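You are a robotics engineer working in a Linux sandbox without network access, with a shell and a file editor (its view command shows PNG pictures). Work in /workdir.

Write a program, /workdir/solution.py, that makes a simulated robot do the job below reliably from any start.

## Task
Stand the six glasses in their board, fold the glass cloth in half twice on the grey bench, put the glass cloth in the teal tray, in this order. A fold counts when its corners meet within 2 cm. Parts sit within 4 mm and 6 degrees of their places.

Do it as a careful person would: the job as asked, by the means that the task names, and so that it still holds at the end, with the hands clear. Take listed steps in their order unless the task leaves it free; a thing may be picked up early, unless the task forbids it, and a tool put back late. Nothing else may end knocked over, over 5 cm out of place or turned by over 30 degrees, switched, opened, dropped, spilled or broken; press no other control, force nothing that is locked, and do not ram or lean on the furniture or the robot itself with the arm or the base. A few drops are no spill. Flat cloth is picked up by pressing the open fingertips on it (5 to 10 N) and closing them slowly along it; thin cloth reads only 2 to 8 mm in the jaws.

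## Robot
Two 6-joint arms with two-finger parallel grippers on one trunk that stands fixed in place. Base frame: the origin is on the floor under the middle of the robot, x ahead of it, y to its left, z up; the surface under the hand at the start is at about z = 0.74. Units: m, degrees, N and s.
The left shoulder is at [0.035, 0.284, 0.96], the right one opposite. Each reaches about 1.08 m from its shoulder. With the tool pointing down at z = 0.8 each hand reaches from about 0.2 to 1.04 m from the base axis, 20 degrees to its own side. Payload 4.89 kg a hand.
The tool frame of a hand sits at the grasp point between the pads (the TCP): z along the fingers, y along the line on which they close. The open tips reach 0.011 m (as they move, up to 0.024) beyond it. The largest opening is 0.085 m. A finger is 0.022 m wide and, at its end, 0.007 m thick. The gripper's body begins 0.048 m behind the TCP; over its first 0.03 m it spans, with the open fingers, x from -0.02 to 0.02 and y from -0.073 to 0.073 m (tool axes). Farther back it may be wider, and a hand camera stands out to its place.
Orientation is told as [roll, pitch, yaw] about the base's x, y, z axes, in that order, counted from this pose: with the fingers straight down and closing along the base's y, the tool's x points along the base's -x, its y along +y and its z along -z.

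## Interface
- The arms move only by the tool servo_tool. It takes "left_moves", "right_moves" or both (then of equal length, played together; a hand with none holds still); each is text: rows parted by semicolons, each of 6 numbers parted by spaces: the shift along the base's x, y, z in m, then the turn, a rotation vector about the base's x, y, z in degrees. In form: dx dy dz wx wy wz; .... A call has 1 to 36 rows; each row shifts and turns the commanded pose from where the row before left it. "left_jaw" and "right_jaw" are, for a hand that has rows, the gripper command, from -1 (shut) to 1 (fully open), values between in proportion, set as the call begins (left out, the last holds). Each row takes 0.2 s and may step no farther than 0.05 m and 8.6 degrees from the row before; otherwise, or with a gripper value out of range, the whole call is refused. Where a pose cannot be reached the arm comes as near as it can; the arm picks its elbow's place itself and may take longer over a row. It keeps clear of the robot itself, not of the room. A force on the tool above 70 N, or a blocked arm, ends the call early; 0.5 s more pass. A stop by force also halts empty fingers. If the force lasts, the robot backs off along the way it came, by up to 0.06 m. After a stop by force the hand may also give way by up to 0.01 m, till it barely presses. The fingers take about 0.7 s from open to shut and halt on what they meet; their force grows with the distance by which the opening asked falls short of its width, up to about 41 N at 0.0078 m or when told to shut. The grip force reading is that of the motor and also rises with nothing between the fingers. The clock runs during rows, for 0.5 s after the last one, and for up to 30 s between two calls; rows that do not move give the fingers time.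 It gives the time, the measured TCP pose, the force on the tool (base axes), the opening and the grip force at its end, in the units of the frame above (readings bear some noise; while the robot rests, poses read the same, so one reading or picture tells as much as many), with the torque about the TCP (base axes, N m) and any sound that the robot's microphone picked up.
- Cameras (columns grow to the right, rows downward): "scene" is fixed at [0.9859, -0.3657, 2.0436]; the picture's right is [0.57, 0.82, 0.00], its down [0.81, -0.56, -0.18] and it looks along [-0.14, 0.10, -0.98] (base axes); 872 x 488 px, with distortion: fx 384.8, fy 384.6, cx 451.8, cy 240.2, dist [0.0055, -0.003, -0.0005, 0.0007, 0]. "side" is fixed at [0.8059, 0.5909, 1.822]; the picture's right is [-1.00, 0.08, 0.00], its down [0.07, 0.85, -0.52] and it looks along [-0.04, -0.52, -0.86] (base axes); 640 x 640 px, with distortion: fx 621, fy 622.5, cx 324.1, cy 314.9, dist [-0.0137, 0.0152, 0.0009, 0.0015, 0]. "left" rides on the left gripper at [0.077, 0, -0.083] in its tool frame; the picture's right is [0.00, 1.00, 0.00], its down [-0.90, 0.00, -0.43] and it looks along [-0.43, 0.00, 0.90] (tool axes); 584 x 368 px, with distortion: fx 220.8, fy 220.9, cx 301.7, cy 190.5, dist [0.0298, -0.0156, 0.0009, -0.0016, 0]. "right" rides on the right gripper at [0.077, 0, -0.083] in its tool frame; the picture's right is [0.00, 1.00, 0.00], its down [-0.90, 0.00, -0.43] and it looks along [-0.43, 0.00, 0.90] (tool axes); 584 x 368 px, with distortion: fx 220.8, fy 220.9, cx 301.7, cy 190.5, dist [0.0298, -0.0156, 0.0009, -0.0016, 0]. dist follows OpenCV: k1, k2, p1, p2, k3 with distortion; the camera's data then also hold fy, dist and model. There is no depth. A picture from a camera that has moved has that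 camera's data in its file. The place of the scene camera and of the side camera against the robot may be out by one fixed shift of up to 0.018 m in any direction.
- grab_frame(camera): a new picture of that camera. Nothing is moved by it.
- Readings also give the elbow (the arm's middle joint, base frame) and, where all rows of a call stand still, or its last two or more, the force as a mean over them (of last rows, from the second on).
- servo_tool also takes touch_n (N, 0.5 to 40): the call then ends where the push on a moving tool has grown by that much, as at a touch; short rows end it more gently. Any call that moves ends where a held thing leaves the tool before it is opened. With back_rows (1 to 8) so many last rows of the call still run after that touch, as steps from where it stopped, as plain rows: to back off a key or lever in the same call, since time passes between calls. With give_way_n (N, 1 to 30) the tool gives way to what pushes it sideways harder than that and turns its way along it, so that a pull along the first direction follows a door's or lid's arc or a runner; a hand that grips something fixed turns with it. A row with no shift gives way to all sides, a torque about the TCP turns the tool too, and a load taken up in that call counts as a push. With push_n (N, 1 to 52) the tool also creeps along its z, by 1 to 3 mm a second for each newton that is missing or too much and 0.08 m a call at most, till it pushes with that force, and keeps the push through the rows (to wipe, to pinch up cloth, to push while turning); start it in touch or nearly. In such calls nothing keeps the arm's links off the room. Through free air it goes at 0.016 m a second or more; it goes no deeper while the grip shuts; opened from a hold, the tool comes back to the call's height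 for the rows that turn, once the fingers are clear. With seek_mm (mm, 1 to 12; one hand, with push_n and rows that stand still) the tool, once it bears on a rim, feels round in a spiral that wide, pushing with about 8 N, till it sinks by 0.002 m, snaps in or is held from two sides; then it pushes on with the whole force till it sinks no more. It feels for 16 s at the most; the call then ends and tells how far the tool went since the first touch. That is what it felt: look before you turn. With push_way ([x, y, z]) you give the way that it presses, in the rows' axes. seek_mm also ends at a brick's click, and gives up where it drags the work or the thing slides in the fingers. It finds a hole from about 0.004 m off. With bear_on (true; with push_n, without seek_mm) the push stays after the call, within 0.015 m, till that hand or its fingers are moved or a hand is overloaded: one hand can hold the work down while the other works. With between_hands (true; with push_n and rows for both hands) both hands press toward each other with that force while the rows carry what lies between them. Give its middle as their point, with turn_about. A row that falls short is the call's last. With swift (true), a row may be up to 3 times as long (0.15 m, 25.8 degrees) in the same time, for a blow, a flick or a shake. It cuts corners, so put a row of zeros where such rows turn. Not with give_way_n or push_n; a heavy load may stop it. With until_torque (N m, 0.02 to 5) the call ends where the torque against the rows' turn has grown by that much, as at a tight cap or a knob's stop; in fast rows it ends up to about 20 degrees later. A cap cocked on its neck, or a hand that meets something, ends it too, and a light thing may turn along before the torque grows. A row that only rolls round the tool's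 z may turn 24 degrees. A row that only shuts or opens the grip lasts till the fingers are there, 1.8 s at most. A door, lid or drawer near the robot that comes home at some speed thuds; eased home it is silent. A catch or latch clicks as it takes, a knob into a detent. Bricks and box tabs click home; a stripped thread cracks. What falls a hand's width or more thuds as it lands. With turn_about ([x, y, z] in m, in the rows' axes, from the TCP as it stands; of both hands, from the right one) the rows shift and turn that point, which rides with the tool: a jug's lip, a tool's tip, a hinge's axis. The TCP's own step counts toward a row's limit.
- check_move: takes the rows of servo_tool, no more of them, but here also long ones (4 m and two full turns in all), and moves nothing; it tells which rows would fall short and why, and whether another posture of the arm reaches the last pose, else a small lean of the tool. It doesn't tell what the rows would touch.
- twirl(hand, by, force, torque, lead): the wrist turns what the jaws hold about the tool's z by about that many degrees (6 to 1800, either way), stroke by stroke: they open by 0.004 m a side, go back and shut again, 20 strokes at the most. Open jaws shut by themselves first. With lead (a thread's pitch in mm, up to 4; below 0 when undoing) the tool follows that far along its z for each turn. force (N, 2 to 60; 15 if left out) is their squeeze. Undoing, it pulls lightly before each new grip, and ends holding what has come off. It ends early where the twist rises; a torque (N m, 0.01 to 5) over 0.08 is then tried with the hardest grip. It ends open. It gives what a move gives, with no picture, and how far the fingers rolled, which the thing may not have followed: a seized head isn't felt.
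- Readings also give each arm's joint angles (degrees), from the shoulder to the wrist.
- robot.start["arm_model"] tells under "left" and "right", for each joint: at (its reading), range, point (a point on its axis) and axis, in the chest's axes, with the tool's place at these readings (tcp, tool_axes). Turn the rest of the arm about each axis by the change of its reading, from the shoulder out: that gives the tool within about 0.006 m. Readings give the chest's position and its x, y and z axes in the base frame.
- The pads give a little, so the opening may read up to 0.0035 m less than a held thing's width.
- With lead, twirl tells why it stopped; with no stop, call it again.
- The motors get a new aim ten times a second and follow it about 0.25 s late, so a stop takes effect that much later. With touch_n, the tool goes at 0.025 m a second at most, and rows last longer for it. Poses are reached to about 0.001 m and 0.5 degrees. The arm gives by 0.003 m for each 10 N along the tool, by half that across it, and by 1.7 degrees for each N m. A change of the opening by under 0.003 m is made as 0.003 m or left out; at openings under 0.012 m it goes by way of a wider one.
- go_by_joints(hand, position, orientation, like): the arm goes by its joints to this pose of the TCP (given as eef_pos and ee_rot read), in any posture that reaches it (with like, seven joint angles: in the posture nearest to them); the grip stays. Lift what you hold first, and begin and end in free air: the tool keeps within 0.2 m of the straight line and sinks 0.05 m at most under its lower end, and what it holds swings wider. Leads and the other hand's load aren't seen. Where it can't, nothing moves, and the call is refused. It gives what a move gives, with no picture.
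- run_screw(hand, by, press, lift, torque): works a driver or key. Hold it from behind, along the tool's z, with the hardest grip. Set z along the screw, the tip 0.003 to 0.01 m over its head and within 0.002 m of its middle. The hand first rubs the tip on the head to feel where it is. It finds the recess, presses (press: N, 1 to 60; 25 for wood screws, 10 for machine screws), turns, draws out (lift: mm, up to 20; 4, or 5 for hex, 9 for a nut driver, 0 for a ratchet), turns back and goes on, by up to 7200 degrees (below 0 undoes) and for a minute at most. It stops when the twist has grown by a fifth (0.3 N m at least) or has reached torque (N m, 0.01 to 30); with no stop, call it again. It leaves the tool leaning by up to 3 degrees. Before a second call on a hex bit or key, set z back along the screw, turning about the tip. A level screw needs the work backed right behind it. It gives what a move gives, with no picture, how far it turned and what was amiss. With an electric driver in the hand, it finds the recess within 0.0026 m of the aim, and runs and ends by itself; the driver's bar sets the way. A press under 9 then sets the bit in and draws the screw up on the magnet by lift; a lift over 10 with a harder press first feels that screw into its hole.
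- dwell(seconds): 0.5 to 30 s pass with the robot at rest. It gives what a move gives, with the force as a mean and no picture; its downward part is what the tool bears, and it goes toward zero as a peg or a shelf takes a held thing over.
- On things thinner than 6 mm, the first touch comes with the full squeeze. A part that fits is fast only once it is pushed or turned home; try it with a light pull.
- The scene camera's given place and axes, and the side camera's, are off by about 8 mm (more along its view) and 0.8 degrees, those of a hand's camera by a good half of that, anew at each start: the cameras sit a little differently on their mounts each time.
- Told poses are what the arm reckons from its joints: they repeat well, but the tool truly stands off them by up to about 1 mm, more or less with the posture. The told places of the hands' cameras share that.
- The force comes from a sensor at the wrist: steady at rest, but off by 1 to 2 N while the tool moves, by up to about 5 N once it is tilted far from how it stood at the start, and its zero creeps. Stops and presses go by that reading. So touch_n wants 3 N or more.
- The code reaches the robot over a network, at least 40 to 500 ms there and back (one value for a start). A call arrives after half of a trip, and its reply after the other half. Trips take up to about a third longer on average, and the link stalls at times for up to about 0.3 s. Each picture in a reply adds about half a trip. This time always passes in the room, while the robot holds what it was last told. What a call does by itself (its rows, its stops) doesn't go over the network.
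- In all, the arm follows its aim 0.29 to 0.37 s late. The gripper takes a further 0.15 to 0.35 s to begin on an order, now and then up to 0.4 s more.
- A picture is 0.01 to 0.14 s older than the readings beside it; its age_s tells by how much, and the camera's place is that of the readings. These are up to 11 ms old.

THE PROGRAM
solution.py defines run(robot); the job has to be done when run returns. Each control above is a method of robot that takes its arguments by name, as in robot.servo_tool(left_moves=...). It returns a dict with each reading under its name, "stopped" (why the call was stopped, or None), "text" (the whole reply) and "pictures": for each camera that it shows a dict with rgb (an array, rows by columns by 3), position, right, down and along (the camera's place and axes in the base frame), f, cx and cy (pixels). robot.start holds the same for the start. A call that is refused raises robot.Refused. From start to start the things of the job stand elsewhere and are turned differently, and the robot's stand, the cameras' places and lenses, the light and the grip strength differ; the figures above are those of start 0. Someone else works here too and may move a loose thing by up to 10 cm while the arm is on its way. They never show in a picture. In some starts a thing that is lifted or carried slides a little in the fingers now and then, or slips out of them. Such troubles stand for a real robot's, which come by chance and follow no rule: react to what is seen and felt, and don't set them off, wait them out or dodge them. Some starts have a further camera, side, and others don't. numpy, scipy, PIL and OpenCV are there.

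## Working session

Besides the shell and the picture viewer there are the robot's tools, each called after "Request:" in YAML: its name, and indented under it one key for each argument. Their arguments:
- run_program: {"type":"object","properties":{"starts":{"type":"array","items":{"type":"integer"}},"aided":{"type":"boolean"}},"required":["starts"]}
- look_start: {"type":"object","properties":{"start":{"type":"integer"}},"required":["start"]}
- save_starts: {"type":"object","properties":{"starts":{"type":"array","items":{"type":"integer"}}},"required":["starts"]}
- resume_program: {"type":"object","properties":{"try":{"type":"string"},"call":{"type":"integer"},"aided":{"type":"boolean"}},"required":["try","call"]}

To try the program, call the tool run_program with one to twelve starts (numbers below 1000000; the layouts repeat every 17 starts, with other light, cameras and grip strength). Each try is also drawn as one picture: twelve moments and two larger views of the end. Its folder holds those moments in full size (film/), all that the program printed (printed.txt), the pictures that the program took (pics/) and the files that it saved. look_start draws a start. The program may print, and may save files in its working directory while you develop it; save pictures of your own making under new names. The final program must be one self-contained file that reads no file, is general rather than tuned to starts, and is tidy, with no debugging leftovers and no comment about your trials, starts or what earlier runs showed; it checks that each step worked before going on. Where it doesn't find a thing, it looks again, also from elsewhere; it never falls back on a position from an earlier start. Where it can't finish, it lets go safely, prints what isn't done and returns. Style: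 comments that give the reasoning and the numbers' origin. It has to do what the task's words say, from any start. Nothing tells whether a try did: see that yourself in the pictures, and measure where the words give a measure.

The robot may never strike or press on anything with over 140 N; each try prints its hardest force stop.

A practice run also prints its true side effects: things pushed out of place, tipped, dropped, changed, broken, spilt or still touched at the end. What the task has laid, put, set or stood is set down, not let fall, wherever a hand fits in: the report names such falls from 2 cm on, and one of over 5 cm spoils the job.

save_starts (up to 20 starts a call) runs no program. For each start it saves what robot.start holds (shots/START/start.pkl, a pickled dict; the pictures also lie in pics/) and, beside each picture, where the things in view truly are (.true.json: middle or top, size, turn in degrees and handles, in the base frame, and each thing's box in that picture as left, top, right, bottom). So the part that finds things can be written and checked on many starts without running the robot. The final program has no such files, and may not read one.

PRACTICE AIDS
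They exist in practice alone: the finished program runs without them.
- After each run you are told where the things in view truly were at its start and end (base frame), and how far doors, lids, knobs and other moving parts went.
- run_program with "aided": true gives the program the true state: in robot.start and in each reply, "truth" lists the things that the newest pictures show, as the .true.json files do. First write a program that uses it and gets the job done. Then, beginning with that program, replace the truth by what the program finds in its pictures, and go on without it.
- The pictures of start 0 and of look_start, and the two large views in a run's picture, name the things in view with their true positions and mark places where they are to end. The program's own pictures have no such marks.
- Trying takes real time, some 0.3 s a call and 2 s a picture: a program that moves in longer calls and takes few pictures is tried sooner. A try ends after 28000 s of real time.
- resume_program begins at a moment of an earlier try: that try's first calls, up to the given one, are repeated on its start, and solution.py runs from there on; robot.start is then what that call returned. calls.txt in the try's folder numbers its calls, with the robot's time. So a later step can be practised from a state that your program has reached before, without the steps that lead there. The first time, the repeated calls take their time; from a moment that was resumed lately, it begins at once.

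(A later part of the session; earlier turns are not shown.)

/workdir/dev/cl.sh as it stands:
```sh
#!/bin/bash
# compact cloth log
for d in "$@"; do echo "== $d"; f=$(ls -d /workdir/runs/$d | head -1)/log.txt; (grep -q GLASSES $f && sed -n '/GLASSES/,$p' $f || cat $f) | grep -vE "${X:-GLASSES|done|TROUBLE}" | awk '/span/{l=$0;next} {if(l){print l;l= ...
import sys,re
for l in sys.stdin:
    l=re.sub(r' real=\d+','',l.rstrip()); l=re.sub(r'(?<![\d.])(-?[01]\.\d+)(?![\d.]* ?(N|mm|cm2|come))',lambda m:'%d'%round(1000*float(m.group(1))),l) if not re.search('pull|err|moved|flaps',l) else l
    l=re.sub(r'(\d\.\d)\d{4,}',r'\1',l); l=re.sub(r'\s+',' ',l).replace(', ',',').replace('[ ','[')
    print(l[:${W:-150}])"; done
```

```bash
cd /workdir && export X='GLASSES|done|flat\?|flaps|close|moved\?|round|at rim|laid|line err|centre err'; W=140 bash dev/cl.sh 046_start25 046_start34 046_start37 | sed -E 's/ open [0-9]+ top [0-9]+//; s/ [0-9.]+ N//g'
```

```text
== 046_start25
[144 t=286] found [[795,48,744],[844,-31,741],[831,-75,784],[607,-96,741]]
 corner [636 -99] -7
 pinch w35 right 1.2 mm
 pinch w39 right 1.6 mm
 [158 t=313.2] STOP stopped in row 16 (right hand): the held thing left the tool; the commanded pose is now th
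!mishap stopped in row 16 (right hand): the held thing left the tool; the commanded pose is now the measured one
[167 t=326] found [[803,46,746],[844,-31,741],[752,-140,747],[616,-69,745]]
 corner [721 -187] -72
 pinch w35 right 2.4 mm
[177 t=350] tail [[697,-76,741],[812,-209,744],[1008,-188,940],[869,-230,741]]
 tail [698 -75] 96 length 332
[186 t=368] found [[699,-76,741],[811,-209,744],[1017,-141,741],[867,-230,741]]
 corner [725 -83] -18
 pinch w35 right 2.0 mm
[197 t=396] tail [[1014,-231,975],[897,-187,741],[686,21,741],[716,-197,748]]
 tail [686 19] 101 length 392
 pinch w35 left 2.0 mm
 span 0.507 pull 1.8
[218 t=428] taut [[709,-301,1078],[704,-89,884],[710,259,1080],[707,69,862]]
 lane y 110 inside 50 room 54 slant 0
[222 t=440] drawn [[850,-169,757],[657,46,741],[850,387,758],[636,200,744]]
[227 t=448] found [[867,-142,741],[657,57,741],[858,387,754],[633,208,743]]
 pinch w35 left 2.7 mm right 2.7 mm
 span 0.368 pull 2.5
[241 t=475] taut [[716,-245,820],[703,-218,1056],[696,191,1074],[690,183,832]]
 lane y 50 inside 50 room 55 slant 0
[245 t=487] drawn [[640,-179,741],[876,-146,746],[876,258,752],[641,257,743]]
[250 t=495] found [[641,-178,741],[895,-132,766],[913,265,765],[640,257,743]]
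 left aim 4.0 right aim -9.0 pinch w35 left 2.4 mm true [-134 124] moved [14 -1] right 2.4 mm true [-84 130] moved [19 -20]
 left lines -33.0 35.0
 right lines -35.5 34.0
[262 t=514] hung gaps [32 30 14]@[771 -181] [22 2 4]@[779 253]
 lane y 50 inside 60 room 57 slant 0
[266 t=523] drawn gaps [-8 -36 0]@[644 -176] [-1 -7 6]@[643 258]
[271 t=532] found gaps [-9 -35 0]@[642 -175] [-2 -7 6]@[643 258]
 oversize [1. 2. 4. 4. 4. 4. 5. 8. 11.] [5. 4. 5. 5. 5. 5. 4. 2. 2. 2. 4. 5. 5. 5. 7.]
 right aim -0.5 pinch w45 right 3.6 mm true [-201 -169 200 194] moved [19 16 -20 -19]
 right lines -33.5 35.5
[282 t=552] hung x[-23 10 8 4] y[-18 -1 1 19] z[5 5 -10 1] 3D 47 2D 46 at [688 48 763]
 lane y 95 inside 50 room 94 slant 0
[286 t=564] drawn x[8 2 -8 -1] y[-11 2 6 2] z[0 -5 0 5] 3D 23 2D 23 at [630 47 746]
[291 t=574] found x[8 2 -9 -1] y[-11 2 7 3] z[0 -5 0 5] 3D 25 2D 25 at [638 45 746]
 oversize [10. 12. 11. 10. 11. 12. 12. 12. 13.] [5. 5. 6. 8. 10. 11. 12. 14. 16. 18. 20. 20. 23. 23. 23.]
 retaken 2.7 mm
[299 t=586] retaken x[4 -3 -11 10] y[-10 3 7 1] z[-1 -4 1 5] 3D 23 2D 23 at [644 44 747]
[308 t=607] found x[-1 -3 -7 13] y[-10 2 9 0] z[-1 -4 1 3] 3D 22 2D 22 at [714 -371 753]
 oversize [11. 10. 7. 5. 8. 10. 7. 8. 7.] [7. 8. 10. 14. 14. 15. 14. 15. 17. 19. 21. 23. 23. 23. 24.]
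== 046_start34
[117 t=194] found [[655,-59,755],[741,-106,742],[697,-146,794],[507,-246,744]]
 corner [533 -238] 15
 pinch w35 right 1.1 mm
 pinch w39 right 2.4 mm
 [131 t=218.7] STOP stopped in row 10 (right hand): the held thing left the tool; the commanded pose is now th
!mishap stopped in row 10 (right hand): the held thing left the tool; the commanded pose is now the measured one
[140 t=230] found [[656,-60,756],[741,-106,742],[684,-189,775],[457,-264,734]]
 corner [654 -81 ] -79
 pinch w35 right 4.3 mm
[151 t=259] tail [[897,-332,958],[901,-313,822],[632,-228,741],[687,-211,741]]
 tail [636 -223] 106 length 273
[160 t=280] found gaps [-10 4 2]@[914 -297] [-53 -20 10]@[688 -212]
 corner [660 -226] 6
 pinch w35 right 2.4 mm
[171 t=306] tail [[552,-154,741],[630,-190,744],[921,-311,969],[780,-317,741]]
 tail [553 -152] 95 length 375
 pinch w35 left 1.6 mm
 span 0.515 pull 2.1
[195 t=341] taut [[607,259,1047],[618,61,857],[610,-305,1079],[592,-70,908]]
 lane y -10 inside 50 room 11 slant 0
[199 t=352] drawn [[740,269,741],[532,70,741],[750,-293,757],[580,-59,741]]
[204 t=360] found [[743,271,751],[529,80,741],[778,-256,744],[579,-41,741]]
 pinch w35 left 2.4 mm right 4.1 mm
 span 0.372 pull 2.7
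[217 t=382] taut [[626,187,812],[598,173,1059],[592,-246,1060],[619,41,1067]]
 lane y -80 inside 29 room 2 slant 0
[221 t=393] drawn [[505,104,741],[752,111,743],[751,-305,741],[757,-27,741]]
[226 t=400] found [[505,104,741],[743,112,743],[741,-300,741],[757,-28,741]]
 corner [753 107] 50
 pinch w35 right 2.4 mm
[236 t=430] tail [[883,-240,741],[899,-297,961],[621,-299,745],[546,-148,741]]
 tail [547 -146] 99 length 383
 pinch w35 left 1.9 mm
 span 0.492 pull 1.9
[256 t=461] taut [[595,-125,874],[608,-268,1071],[603,92,887],[613,230,1040]]
 lane y -10 inside 50 room 13 slant 0
[260 t=472] drawn [[552,-118,742],[749,-256,750],[564,93,744],[733,243,741]]
[265 t=480] found [[550,-146,741],[765,-257,764],[574,84,743],[747,189,741]]
 pinch w35 left 1.9 mm right 3.2 mm
 span 0.401 pull 2.8
[281 t=508] taut [[603,-257,818],[608,-230,1095],[606,190,1060],[603,169,793]]
 lane y 40 inside 26 room 1 slant 0
[285 t=519] drawn [[515,-204,741],[764,-168,774],[762,246,741],[494,229,743]]
[290 t=527] found [[517,-204,741],[802,-177,741],[765,243,753],[494,229,743]]
 left aim 8.0 right aim -7.5 pinch w35 left 2.4 mm true [-133 112] moved [18 -8] right 2.4 mm true [-125 132] moved [11 -18]
 left lines -32.0 34.5
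 right lines -38.0 34.0
[302 t=545] hung gaps [2 12 9]@[662 -198] [18 4 13]@[639 235]
 lane y -30 inside 60 room 56 slant 0
[306 t=555] drawn gaps [-2 -9 6]@[547 -247] [-1 -3 5]@[543 186]
[311 t=563] found gaps [-2 -8 6]@[547 -246] [-1 -3 5]@[543 185]
 oversize [8. 10. 10. 10. 10. 10. 8. 9. 11.] [8. 8. 7. 5. 5. 5. 7. 8. 7. 7. 5. 5. 5. 5. 7.]
 right aim 1.0 pinch w45 right 3.5 mm true [-190 -197 204 200] moved [19 20 -13 -14]
 right lines -32.5 37.5
[322 t=582] hung x[-11 10 4 -2] y[-6 -11 1 16] z[1 6 -6 -2] 3D 31 2D 30 at [564 -31 771]
 lane y 10 inside 50 room 67 slant 0
[326 t=594] drawn x[6 -1 -3 -1] y[-3 8 0 -5] z[-2 -2 -2 8] 3D 16 2D 13 at [533 -58 743]
[331 t=603] found x[6 -2 -3 -2] y[-3 8 0 -5] z[-2 -2 -2 8] 3D 16 2D 14 at [534 -58 743]
TROUBLE out of dev time
== 046_start37
[127 t=207] found [[799,18,756],[896,-15,742],[862,-78,783],[759,-196,742]]
 corner [917 -102] 17
 pinch w35 right 1.6 mm
 [135 t=221.2] STOP stopped in row 4 (right hand): the held thing left the tool; the commanded pose is now the
!mishap stopped in row 4 (right hand): the held thing left the tool; the commanded pose is now the measured one
[144 t=233] found [[799,18,756],[896,-15,742],[879,-81,770],[764,-201,742]]
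 corner [918 -114] 11
 pinch w35 right 6.8 mm
 [152 t=244.6] STOP stopped in row 4 (right hand): the held thing left the tool; the commanded pose is now the
!mishap stopped in row 4 (right hand): the held thing left the tool; the commanded pose is now the measured one
[161 t=256] found [[799,18,756],[896,-15,742],[882,-76,764],[764,-201,742]]
 corner [920 -113] 6
 pinch w35 right 6.8 mm
[171 t=279] tail [[644,-84,741],[729,-164,741],[958,-166,935],[818,-152,754]]
 tail [644 -84] 94 length 323
[180 t=297] found [[645,-82,741],[726,-164,741],[954,-128,741],[815,-159,754]]
 corner [670 -91] -11
 pinch w35 right 2.8 mm
[191 t=327] tail [[966,-213,969],[855,-136,741],[585,-46,745],[679,-86,744]]
 tail [584 -48] 93 length 392
 pinch w35 left 2.4 mm
 span 0.504 pull 1.6
[212 t=359] taut [[655,-297,1075],[643,-88,878],[659,261,1083],[665,72,868]]
 lane y 40 inside 50 room 17 slant 0
[216 t=370] drawn [[795,-236,753],[600,-25,741],[799,320,762],[590,132,741]]
[221 t=378] found [[822,-204,749],[601,-14,741],[809,322,755],[588,139,741]]
 pinch w35 left 2.8 mm right 2.8 mm
 span 0.371 pull 3.7
[235 t=403] taut [[657,-227,810],[645,-213,1058],[642,196,1079],[631,197,851]]
 lane y 20 inside 50 room 49 slant 0
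[239 t=415] drawn [[573,-197,741],[821,-170,742],[821,233,758],[602,239,741]]
[244 t=423] found [[574,-197,741],[845,-170,767],[849,245,760],[602,239,741]]
 pinch w35 left 3.2 mm right 2.8 mm
 span 0.406 pull 3.0
[257 t=446] taut [[656,-238,1067],[674,-219,812],[662,207,802],[642,161,1034]]
 lane y 40 inside 50 room 54 slant 0
[261 t=457] drawn [[835,-175,746],[571,-168,741],[567,260,741],[801,215,742]]
[266 t=465] found [[846,-173,755],[571,-168,741],[568,260,741],[802,210,750]]
 left aim 2.5 right aim -2.0 pinch w35 left 2.4 mm true [-130 73] moved [17 -14] right 3.6 mm true [-117 127] moved [13 -18]
 left lines -34.5 32.0
 right lines -35.0 35.5
[278 t=483] hung gaps [11 -6 9]@[732 -174] [34 -10 6]@[738 255]
 lane y -20 inside 60 room 50 slant 0
[282 t=492] drawn gaps [1 6 2]@[592 -241] [0 3 1]@[589 195]
[287 t=501] found gaps [1 6 2]@[592 -241] [0 3 1]@[589 195]
 oversize [5. 7. 8. 7. 8. 8. 10. 10. 10.] [9. 7. 7. 7. 7. 5. 5. 5. 5. 5. 5. 4. 4. 4. 4.]
 right aim 4.5 pinch w45 right 4.0 mm true [-207 -201 198 202] moved [16 16 -15 -14]
 right lines -34.5 35.0
[298 t=520] hung x[10 -1 -21 12] y[-3 -5 7 0] z[-10 7 9 -6] 3D 38 2D 34 at [623 -19 761]
 lane y 71 inside 50 room 188 slant 0
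[302 t=532] drawn x[-6 10 1 -5] y[3 -5 -5 8] z[1 -3 1 1] 3D 20 2D 20 at [574 30 744]
[307 t=540] found x[-6 10 1 -5] y[3 -6 -4 8] z[1 -3 2 1] 3D 21 2D 21 at [570 31 744]
 oversize [11. 10. 8. 9. 11. 14. 14. 14. 15.] [4. 5. 6. 7. 8. 10. 10. 11. 12. 13. 13. 12. 13. 11. 12.]
 retaken 2.0 mm
[315 t=552] retaken x[-7 9 6 -6] y[3 -5 -7 9] z[1 -3 1 1] 3D 21 2D 21 at [576 28 744]
[324 t=571] partly x[10 -7 -11 10] y[2 0 0 -3] z[1 -3 2 1] 3D 21 2D 21 at [912 -244 749]
[333 t=582] found x[10 -7 -11 10] y[2 0 0 -3] z[1 -3 2 1] 3D 21 2D 21 at [912 -244 749]
 oversize [8. 10. 8. 9. 12. 13. 13. 14. 17.] [-4. -1. 3. 5. 7. 8. 10. 9. 9. 10. 10. 8. 7. 7. 6.]
```

```bash
cd /workdir && export X='GLASSES|done|flat\?|flaps|close|moved\?|round|at rim|laid|line err|centre err'; W=140 bash dev/cl.sh 046_start38 046_start40 046_start48 046_start28 | sed -E 's/ open [0-9]+ top [0-9]+//; s/ [0-9.]+ N//g'
```

```text
== 046_start38
[117 t=213] found [[756,-17,757],[821,-86,742],[796,-139,777],[582,-183,742]]
 corner [608 -180] 7
 pinch w35 right 1.9 mm
[128 t=241] tail [[657,-232,756],[601,-179,749],[859,-215,752],[953,-280,930]]
 tail [601 -178] 103 length 359
 pinch w35 left 0.0 mm
 pinch w39 left 1.9 mm
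 span 0.497 pull 1.7
[157 t=290] taut [[723,74,909],[658,233,1042],[682,-128,863],[654,-278,1043]]
 lane y 70 inside 18 room 0 slant -15
[161 t=303] drawn [[603,114,741],[697,313,741],[623,-91,742],[852,-176,741]]
[166 t=312] found [[597,123,741],[709,322,747],[625,-83,742],[900,-136,766]]
!mishap there is no room to pinch the cloth
[175 t=323] found [[597,123,741],[709,322,747],[625,-83,742],[900,-136,766]]
 corner [646 -68] 32
 pinch w35 right 2.9 mm
[186 t=356] tail [[583,-116,741],[661,-211,741],[965,-289,971],[823,-248,741]]
 tail [583 -114] 74 length 398
 pinch w35 left 2.9 mm
 span 0.481 pull 1.6
[205 t=392] taut [[642,255,1053],[659,98,886],[658,-285,1079],[653,-114,847]]
 lane y -70 inside 39 room -1 slant 10
[209 t=405] drawn [[823,208,755],[642,76,741],[763,-330,758],[572,-120,753]]
[214 t=413] found [[835,197,744],[641,73,741],[765,-330,752],[572,-121,753]]
 pinch w35 left 2.9 mm right 10.9 mm
 span 0.371 pull 2.6
[226 t=439] taut [[644,202,813],[644,180,1064],[665,-250,1086],[639,-223,800]]
 lane y -60 inside 50 room 30 slant 0
[230 t=452] drawn [[584,164,741],[822,137,746],[845,-288,762],[562,-269,752]]
[235 t=460] found [[584,164,741],[831,123,766],[855,-289,742],[562,-269,752]]
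 left aim 6.0 right aim -8.0 pinch w35 left 2.4 mm true [-132 89] moved [18 -10] right 2.4 mm true [-128 131] moved [17 -18]
 left lines -33.0 33.5
 right lines -36.0 34.5
[247 t=482] hung gaps [23 -16 13]@[739 155] [-14 6 0]@[704 -278]
 lane y -60 inside 60 room 55 slant 0
[251 t=492] drawn gaps [1 5 0]@[591 158] [1 7 11]@[594 -274]
[256 t=501] found gaps [1 5 0]@[591 158] [0 7 12]@[593 -274]
 oversize [7. 7. 9. 10. 11. 11. 11. 13. 13.] [8. 8. 5. 5. 5. 4. 4. 4. 2. 4. 4. 5. 5. 5. 5.]
 right aim -2.0 pinch w45 right 2.4 mm true [-202 -195 204 199] moved [16 16 -17 -17]
 right aim 0.5 pinch w49 right 7.2 mm true [-199 -191 201 205] moved [18 19 -13 -14]
 right lines -32.5 34.5
[275 t=538] hung x[-22 -2 7 17] y[5 1 3 -10] z[3 -4 -7 9] 3D 42 2D 42 at [610 -78 772]
 lane y -1 inside 50 room 125 slant 0
[279 t=550] drawn x[-3 -2 1 5] y[-16 -13 11 19] z[1 0 0 0] 3D 36 2D 36 at [580 -49 741]
[284 t=561] found x[-3 -2 1 5] y[-16 -12 11 19] z[1 0 0 0] 3D 36 2D 36 at [581 -48 741]
 oversize [0. 10. 7. 7. 10. 8. 10. 11. 10.] [5. 6. 7. 10. 11. 13. 15. 16. 18. 21. 24. 26. 30. 30. 14.]
 retaken 3.2 mm
[292 t=574] retaken x[-2 -1 0 4] y[-16 -13 11 19] z[1 0 0 0] 3D 36 2D 36 at [588 -51 741]
[301 t=596] found gaps [-2 2 1]@[856 -314] [3 -39 0]@[896 -422]
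 oversize [14. 14. 14. 13. 14. 14. 10. -3. -8.] [-2. 1. 1. 3. 5. 9. 11. 13. 15. 18. 21. 22. 25. 28. 27.]
== 046_start40
[117 t=197] found [[635,-50,754],[726,-95,742],[684,-134,787],[541,-268,749]]
 corner [742 -147] 15
 pinch w35 right 3.3 mm
[128 t=226] tail [[544,-133,742],[673,-247,741],[807,-219,969],[714,-276,741]]
 tail [546 -133] 96 length 328
[137 t=244] found [[545,-134,742],[673,-247,741],[784,-250,759],[714,-276,741]]
 corner [572 -146 ] -22
 pinch w35 right 2.0 mm
[149 t=274] tail [[870,-271,969],[770,-206,741],[472,-139,741],[604,-105,741]]
 tail [475 -139] 85 length 392
 pinch w35 left 3.6 mm
 span 0.500 pull 2.3
[170 t=311] taut [[558,-296,1080],[550,-100,862],[561,258,1078],[560,94,893]]
 lane y 40 inside 50 room 14 slant 0
[174 t=322] drawn [[698,-234,758],[487,-43,741],[702,316,757],[520,152,741]]
[179 t=330] found [[719,-202,743],[488,-32,741],[703,323,751],[517,162,741]]
 pinch w35 left 6.9 mm right 2.0 mm
 span 0.378 pull 3.4
[192 t=356] taut [[546,-229,818],[544,-220,1061],[539,201,1056],[555,188,871]]
 lane y 120 inside 26 room 0 slant 0
[196 t=368] drawn [[469,-87,744],[698,-76,746],[689,341,741],[520,344,741]]
[201 t=376] found [[470,-87,743],[703,-74,743],[701,343,741],[520,344,741]]
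 pinch w35 left 2.3 mm right 4.0 mm
 span 0.406 pull 1.8
[215 t=403] taut [[558,-237,1071],[576,-217,811],[568,205,815],[545,191,1061]]
 lane y 120 inside 26 room 0 slant 0
[219 t=415] drawn [[713,-95,750],[463,-90,741],[459,341,741],[699,330,746]]
[224 t=423] found [[712,-97,747],[463,-90,741],[461,340,741],[694,329,743]]
 left aim 1.5 right aim 1.0 pinch w35 left 2.3 mm true [-131 73] moved [15 -14] right 2.0 mm true [-86 128] moved [19 -16]
 left lines -34.0 31.0
 right lines -34.0 35.0
[236 t=439] hung gaps [14 -9 8]@[633 -97] [21 -9 8]@[629 331]
 lane y 0 inside 60 room 51 slant 0
[240 t=449] drawn gaps [6 -10 0]@[503 -224] [0 4 1]@[492 212]
[245 t=458] found gaps [6 -11 0]@[503 -224] [0 4 1]@[492 212]
 oversize [5. 7. 7. 10. 10. 11. 13. 13. 13.] [4. 7. 5. 7. 7. 5. 5. 5. 5. 7. 5. 5. 7. 5. 4.]
 right aim 3.0 pinch w45 right 3.6 mm true [-207 -196 197 201] moved [17 17 -15 -15]
 right lines -34.0 35.5
[256 t=478] hung x[19 4 -27 3] y[-7 -9 18 -1] z[-8 9 2 -2] 3D 53 2D 52 at [543 0. 762]
 lane y 26 inside 50 room 61 slant 0
[260 t=490] drawn x[-6 -1 2 3] y[12 15 -16 -10] z[3 -2 -1 -2] 3D 31 2D 31 at [476 -17 742]
[265 t=500] found x[-5 0 2 3] y[12 15 -16 -10] z[3 -2 -1 -2] 3D 31 2D 31 at [471 -15 742]
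 oversize [14. 9. 9. 7. 7. 9. 11. 10. 10.] [7. 8. 8. 6. 8. 11. 13. 17. 20. 21. 22. 23. 25. 26. 29.]
 retaken 1.7 mm
[273 t=512] retaken x[-9 -3 10 2] y[14 17 -22 -8] z[4 -2 -2 -2] 3D 41 2D 41 at [476 -19 742]
!mishap the cloth slipped from the fingers
[283 t=532] found x[14 16 -22 -8] y[7 1 -7 -2] z[4 -1 -1 -1] 3D 39 2D 39 at [456 -177 742]
 corner [545 -387] -47
 pinch w35 right 2.6 mm
[293 t=560] tail x[1 -16 4 10] y[-6 -1 -12 19] z[-8 -8 24 -8] 3D 45 2D 33 at [834 -226 749]
 tail [948 -241] 100 length 101
[302 t=579] partly x[2 -16 8 8] y[-6 -12 -4 22] z[-2 -2 4 -2] 3D 42 2D 42 at [833 -228 742]
[311 t=588] found x[2 -16 8 8] y[-6 -12 -4 22] z[-2 -2 4 -2] 3D 42 2D 42 at [833 -228 742]
TROUBLE out of dev time
== 046_start48
[117 t=258] found [[751,1,750],[813,-79,742],[763,-105,784],[615,-157,741]]
 corner [745 -25 ] 90
 pinch w35 right 10.0 mm
[128 t=289] tail [[901,-364,948],[919,-320,845],[629,-293,741],[711,-262,769]]
 tail [630 -293] 72 length 271
[137 t=312] found [[904,-324,769],[950,-292,753],[630,-294,741],[711,-262,769]]
 corner [665 -296] 6
 pinch w35 right 4.4 mm
[148 t=344] tail [[577,-154,741],[622,-349,741],[923,-365,967],[883,-320,741]]
 tail [578 -152] 105 length 372
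 pinch w35 left 2.4 mm
 span 0.482 pull 1.7
[168 t=384] taut [[606,248,1080],[612,60,852],[604,-298,1077],[589,-129,883]]
 lane y -10 inside 50 room 12 slant 0
[172 t=397] drawn [[746,255,758],[530,71,741],[744,-286,755],[560,-119,760]]
[177 t=407] found [[758,244,754],[531,69,741],[752,-286,742],[559,-122,760]]
 pinch w35 left 6.4 mm right 2.7 mm
 span 0.365 pull 2.2
[188 t=435] taut [[625,203,1076],[629,193,845],[612,-226,800],[589,-188,1058]]
 lane y -130 inside 50 room 2 slant 0
[192 t=449] drawn [[808,87,755],[567,94,741],[517,-335,746],[769,-295,754]]
[197 t=459] found [[804,95,741],[567,94,741],[519,-335,746],[781,-299,762]]
 pinch w35 left 2.7 mm right 4.4 mm
 span 0.422 pull 3.1
[212 t=493] taut [[592,195,806],[594,187,1044],[605,-252,1069],[609,-223,812]]
!mishap the hands do not hold the corners that they should
 lane y -30 inside 60 room 84 slant 0
[224 t=519] found [[603,106,741],[627,163,744],[611,-248,741],[611,-113,741]]
 corner [653 145] 67
 pinch w35 right 8.8 mm
[234 t=551] tail [[918,-306,833],[906,-342,944],[632,-298,758],[604,-266,741]]
 tail [605 -265] 116 length 302
[243 t=574] found gaps [14 -21 11]@[899 -275] [27 -32 17]@[604 -266]
 corner [628 -262] 10
 pinch w35 right 2.0 mm
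[254 t=609] tail [[527,-190,741],[608,-180,751],[917,-337,949],[760,-292,756]]
 tail [527 -190] 101 length 400
 pinch w35 left 2.7 mm
 span 0.522 pull 1.5
[276 t=657] taut [[607,264,1062],[632,148,981],[616,-280,1045],[584,-124,885]]
 lane y -20 inside 50 room 15 slant 0
[280 t=670] drawn [[745,262,741],[566,118,741],[719,-280,741],[550,-119,757]]
[285 t=680] found [[730,245,741],[568,115,741],[725,-281,741],[548,-123,756]]
TROUBLE out of dev time
== 046_start28
[195 t=348] found [[760,72,750],[822,9,741],[804,-22,783],[684,-133,741]]
 corner [796 49] 66
 pinch w35 right 2.9 mm
[206 t=373] tail [[926,-247,789],[932,-246,914],[779,-138,741],[713,-111,741]]
 tail [713 -113] 98 length 274
[215 t=392] found gaps [-10 20 5]@[932 -271] [-65 26 2]@[714 -113]
 corner [735 -132] -50
 pinch w35 right 1.4 mm
[226 t=420] tail [[719,-116,741],[621,-108,758],[842,-195,745],[957,-255,929]]
 tail [620 -109] 120 length 359
 pinch w35 left 1.4 mm
!mishap the cloth slipped from the fingers
 [236 t=441.2] STOP stopped in row 12 (left hand): the force on the tool passed its limit at (the reading
TROUBLE an arm was stopped on its way: stopped in row 12 (left hand): the force on the tool passed its limit at (the readings are from 
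```

```bash
cd /workdir; wc -l src/*.py dev/*.py | tail -60; cat src/10_core.py
```

```text
   278 src/10_core.py
   248 src/20_cam.py
   190 src/30_bench.py
   408 src/40_glasses.py
   145 src/50_sheet.py
   428 src/60_cloth.py
    27 dev/aid.py
    29 dev/base0.py
    52 dev/cdev.py
   161 dev/cl.py
    26 dev/e1.py
     4 dev/ed.py
    19 dev/lay.py
    36 dev/lib.py
    11 dev/mkstate.py
    25 dev/mock.py
    16 dev/mock2.py
    12 dev/mont.py
    12 dev/mt.py
    48 dev/qg.py
     5 dev/quiet.py
    12 dev/show.py
     1 dev/state.py
    16 dev/t1.py
    11 dev/t2.py
     5 dev/t_cl.py
    15 dev/t_lay.py
    25 dev/t_room.py
    17 dev/x.py
    49 dev/x_glass.py
  2331 total
import itertools
import math

import cv2
import numpy as np
from scipy import ndimage
from scipy.optimize import least_squares
from scipy.spatial.transform import Rotation

HANDS = ("left", "right")
SIDE = {"left": 1.0, "right": -1.0}
OTHER = {"left": "right", "right": "left"}

# From the robot's description.
TOP = 0.74                                  # the bench top
OPEN = 0.085                                # the largest opening
TOOL_DOWN = np.diag([-1.0, 1.0, -1.0])      # the tool's axes with the fingers straight down
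CAMERA = np.array([0.077, 0.0, -0.083])     # a hand's camera in the tool's axes

# The things of the job, as measured.
BENCH = (0.68, 1.18)
BOARD = (0.196, 0.132, 0.02)
HOLE_PITCH, HOLE_DEPTH = 0.064, 0.014
GLASS_HEIGHT, RIM_RADIUS, FOOT_RADIUS = 0.06, 0.02275, 0.017
TRAY = (0.30, 0.23, 0.025)
TRAY_FLOOR = TOP + 0.004
LONG, SHORT = 0.432, 0.294                  # the cloth's sides
CHECK = 0.049                               # the pitch of its red lines; one lies on each middle line


class Trouble(Exception):
    """A step that cannot be done; the text says why."""


class Mishap(Exception):
    """A step with the cloth that went wrong and can be tried anew."""


# ---------------------------------------------------------------- geometry

def norm(v):
    return float(np.linalg.norm(v))


def unit(v):
    v = np.asarray(v, float)
    return v / max(norm(v), 1e-9)


def heading(degrees):
    return np.array([math.cos(math.radians(degrees)), math.sin(math.radians(degrees))])


def bearing(v):
    return math.degrees(math.atan2(v[1], v[0]))


def across(v):
    return np.array([-v[1], v[0]])


def wrap(degrees, period=360.0):
    return (degrees + period / 2) % period - period / 2


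def nearest_turn(degrees, near, period=360.0):
    return near + wrap(degrees - near, period)


def at(xy, z):
    """Points of the plane (one or many) lifted to height z."""
    xy = np.asarray(xy, float)[..., :2]
    return np.concatenate([xy, np.broadcast_to(np.asarray(z, float), xy.shape[:-1])[..., None]], -1)


def rectangle(place, size):
    """Corners, counter-clockwise, of a rectangle at (x, y, bearing of its first side)."""
    signs = np.array([(1, 1), (-1, 1), (-1, -1), (1, -1)]) * np.array(size[:2]) / 2
    along = heading(place[2])
    return np.asarray(place[:2]) + signs[:, :1] * along + signs[:, 1:] * across(along)


# A hand's pose is six numbers: the TCP, the lean (the way in which the fingers swing out of the
# vertical, as long as its angle in degrees) and the yaw. The yaw is not wrapped, so it tells which way
# round to turn. The jaws close across heading(yaw), and the camera sits on the side of -heading(yaw).

def pose(xy, z, yaw=0.0, lean=(0.0, 0.0)):
    return np.array([xy[0], xy[1], z, lean[0], lean[1], yaw], float)


def swing(lean):
    """The rotation that swings a downward axis out by a lean."""
    return Rotation.from_rotvec([lean[1], -lean[0], 0.0], degrees=True)


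def turn_of(p):
    return swing(p[3:5]) * Rotation.from_euler("z", p[5], degrees=True)


def axes(p):
    """The tool's axes (columns) at a pose."""
    return turn_of(p).as_matrix() @ TOOL_DOWN


def shifted(p, xy=(0.0, 0.0), up=0.0):
    return p + np.array([xy[0], xy[1], up, 0, 0, 0])


def raised(p, up):
    return shifted(p, up=up)


def placed(point, in_tool, yaw, lean):
    """The pose that brings a point of the tool to a point of the room."""
    p = pose(point, point[2], yaw, lean)
    p[:3] -= axes(p) @ np.asarray(in_tool, float)
    return p


def tip_reach(opening):
    """How far the fingertips stand beyond the TCP: they swing forward as they close (measured by touch)."""
    return float(np.interp(opening, [0, 0.02, 0.043, 0.066, OPEN], [0.024, 0.0236, 0.0217, 0.017, 0.011]))


def finger_boxes(opening):
    """Both fingers as boxes (ranges of x, y, z) in the tool's axes; the links are judged from pictures."""
    half, end = opening / 2, tip_reach(opening)
    finger = [((-0.011, 0.011), (half - 0.001, half + 0.008), (end - 0.015, end)),
              ((-0.012, 0.012), (half - 0.001, half + 0.013), (end - 0.038, end - 0.015)),
              ((-0.016, 0.016), (half - 0.001, half + 0.024), (end - 0.055, end - 0.038)),
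              ((-0.020, 0.020), (half - 0.003, half + 0.034), (end - 0.075, end - 0.055))]
    return finger + [(x, (-y[1], -y[0]), z) for x, y, z in finger]


# ---------------------------------------------------------------- the arms

class Linkage:
    """Reach of one arm in the posture that it starts in, from the link lengths in arm_model."""

    def __init__(self, hand, start):
        model = start["arm_model"][hand]
        points = np.array(model["point"]) + start["chest position"]
        self.side = SIDE[hand]
        self.base = points[0]
        lift_axis = np.array(model["axis"][1])
        upper = points[3] - points[1]
        self.span = norm(upper - lift_axis * (upper @ lift_axis)) + norm(points[4] - points[3])
        self.offset = abs((points[5] - self.base) @ lift_axis)
        to_tcp = np.array(model["tcp"]) + start["chest position"] - points[5]
        self.tool = abs(to_tcp @ np.array(model["axis"][6]))
        self.knuckle = math.sqrt(to_tcp @ to_tcp - self.tool ** 2)

    def outward(self, xy):
        return unit(np.asarray(xy)[:2] - self.base[:2])

    def reaches(self, p, spare=0.01):
        """True if the elbow stays a little bent, the last joint within 170 of its 175 degrees, and the
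        wrist (0.06 m thick from its middle) above the glasses."""
        z = axes(p)[:, 2]
        wrist = p[:3] - self.tool * z
        out = (wrist - self.base)[:2]
        turn = bearing(out) + self.side * math.degrees(math.asin(min(1.0, self.offset / norm(out))))
        normal = at(across(heading(turn)), 0.0)
        joint = wrist - self.knuckle * unit(np.cross(z, normal)) + self.side * self.offset * normal
        return norm(joint - self.base) <= self.span - spare and abs(p[5] - turn) <= 170.0 and joint[2] >= TOP + 0.13

    def eased(self, point, in_tool, yaw, lean=(0.0, 0.0), most=50):
        """Like placed, with the fingers swung outward as far as it takes to reach; None if that fails."""
        for degrees in range(0, most + 1, 2):
            p = placed(point, in_tool, yaw, np.asarray(lean) + degrees * self.outward(point))
            if self.reaches(p, 0.015):
                return p
        return None


class Arms:
    """Moves both hands along way points and keeps the newest readings."""

    def __init__(self, robot):
        self.robot = robot
        self.reading = robot.start
        self.linkage = {h: Linkage(h, robot.start) for h in HANDS}
        self.aim = {h: np.zeros(6) for h in HANDS}
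        self.resync()

    def measured(self, hand):
        turn = Rotation.from_euler("xyz", self.reading[hand + "_ee_rot"], degrees=True)
        down = turn.apply([0.0, 0.0, -1.0])
        lean = unit(down[:2]) * math.degrees(math.atan2(norm(down[:2]), -down[2]))
        yaw = bearing((swing(lean).inv() * turn).apply([1.0, 0.0, 0.0]))
        place = self.reading[hand + "_eef_pos"]
        return pose(place, place[2], nearest_turn(yaw, self.aim[hand][5]), lean)

    def width(self, hand):
        return self.reading[hand + "_grip_width"]

    def force(self, hand):
        return np.array(self.reading.get(hand + "_mean force", self.reading[hand + "_contact_force"]))

    def resync(self, hands=HANDS):
        """Takes the resting pose in free air as the commanded one, so that errors do not add up."""
        for h in hands:
            self.aim[h] = self.measured(h)

    def go(self, ways, speed=0.23, opening=None, wait=0, ramp=1, **options):
        """Moves the hands through their way points together; returns why it was stopped, or None.

        ways maps a hand to one pose or a list of poses (lists of equal length). speed is in m/s,
        opening (m, by hand) is set as the move begins, wait adds so many rows at rest, and the speed
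        builds up and dies down over ramp rows, which keeps what is carried from swinging.
        """
        tracks = {h: np.vstack([self.aim[h], np.reshape(w, (-1, 6))]) for h, w in ways.items()}
        # A row lasts 0.2 s and may hold 0.05 m and 8.6 degrees; 7 leaves room for turns about two axes.
        legs = np.max([np.maximum(np.linalg.norm(np.diff(t[:, :3], axis=0), axis=1) / (0.2 * speed),
                                  np.linalg.norm(np.diff(t[:, 3:], axis=0), axis=1) / 7.0)
                       for t in tracks.values()], axis=0)
        knots = np.concatenate([[0.0], np.cumsum(legs + 1e-9)])
        pace = np.ones(0)
        while pace.sum() < knots[-1] - 1e-6:
            row = np.arange(1, len(pace) + 2)
            pace = np.minimum(1.0, np.minimum(row, row[::-1]) / (ramp + 1))
        marks = np.concatenate([[0.0], np.cumsum(pace) / max(pace.sum(), 1e-9) * knots[-1],
                                [knots[-1]] * (wait if len(pace) else max(wait, 1))])
        poses = {h: np.stack([np.interp(marks, knots, t[:, k]) for k in range(6)], 1) for h, t in tracks.items()}
        jaws = {h + "_jaw": float(np.clip(2 * w / OPEN - 1, -1, 1)) for h, w in (opening or {}).items()}
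        for first in range(0, len(marks) - 1, 36):
            part = {h: p[first:first + 37] for h, p in poses.items()}
            rows = {h + "_moves": self.rows(p) for h, p in part.items()}
            self.reading = self.robot.servo_tool(**rows, **jaws, **options)
            stopped = self.reading["stopped"]
            for h, p in part.items():
                self.aim[h] = p[-1].copy()
                if stopped or "push_n" in options:
                    # The robot has put the commanded pose where the tool got to, less the arm's give
                    # of 0.3 mm for each newton.
                    self.aim[h][:3] = self.measured(h)[:3]
                    self.aim[h][2] -= 0.0003 * max(0.0, self.force(h)[2])
                    if stopped and np.ptp(p[:, 3:], axis=0).max() > 0.1:
                        self.aim[h][5] = self.yaw_after_stop(h, p)
                        self.aim[h][3:] = self.measured(h)[3:]
            if stopped:
                return stopped
            jaws = {}
        return None

    def yaw_after_stop(self, hand, poses):
        """The yaw of the row that a stopped hand got to, which tells the whole turns in its reading."""
        now = self.measured(hand)
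        return min(poses[:, 5], key=lambda yaw: abs(wrap(yaw - now[5])))

    @staticmethod
    def rows(poses):
        steps = [np.r_[b[:3] - a[:3], (turn_of(b) * turn_of(a).inv()).as_rotvec(degrees=True)]
                 for a, b in zip(poses, poses[1:])]
        return ";".join(" ".join("%.6f" % v for v in step) for step in steps)

    def grip(self, opening, wait=4, **options):
        """Sets the opening of the hands named, at rest."""
        return self.go({h: self.aim[h] for h in opening}, opening=opening, wait=wait, **options)

    def travel(self, goals, opening=None, clear=TOP + 0.12):
        """Takes empty hands to poses: first up to the height that clears everything, last down."""
        if not goals:
            return

        def lifted(hand, p):
            higher = self.linkage[hand].eased(at(p, clear), (0, 0, 0), p[5], p[3:5]) if p[2] < clear else None
            return p if higher is None else higher

        ways = {h: [lifted(h, self.aim[h]), lifted(h, p), p] for h, p in goals.items()}
        stopped = self.go(ways, opening=opening, wait=1)
        if stopped:
            raise Trouble("an arm was stopped on its way: " + stopped)
        self.resync(goals)

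    def park(self, hands=HANDS):
        """Draws the hands back to their own sides, short of the bench and out of the other's way."""
        self.travel({h: pose((0.40, 0.42 * SIDE[h]), TOP + 0.30) for h in hands})
```

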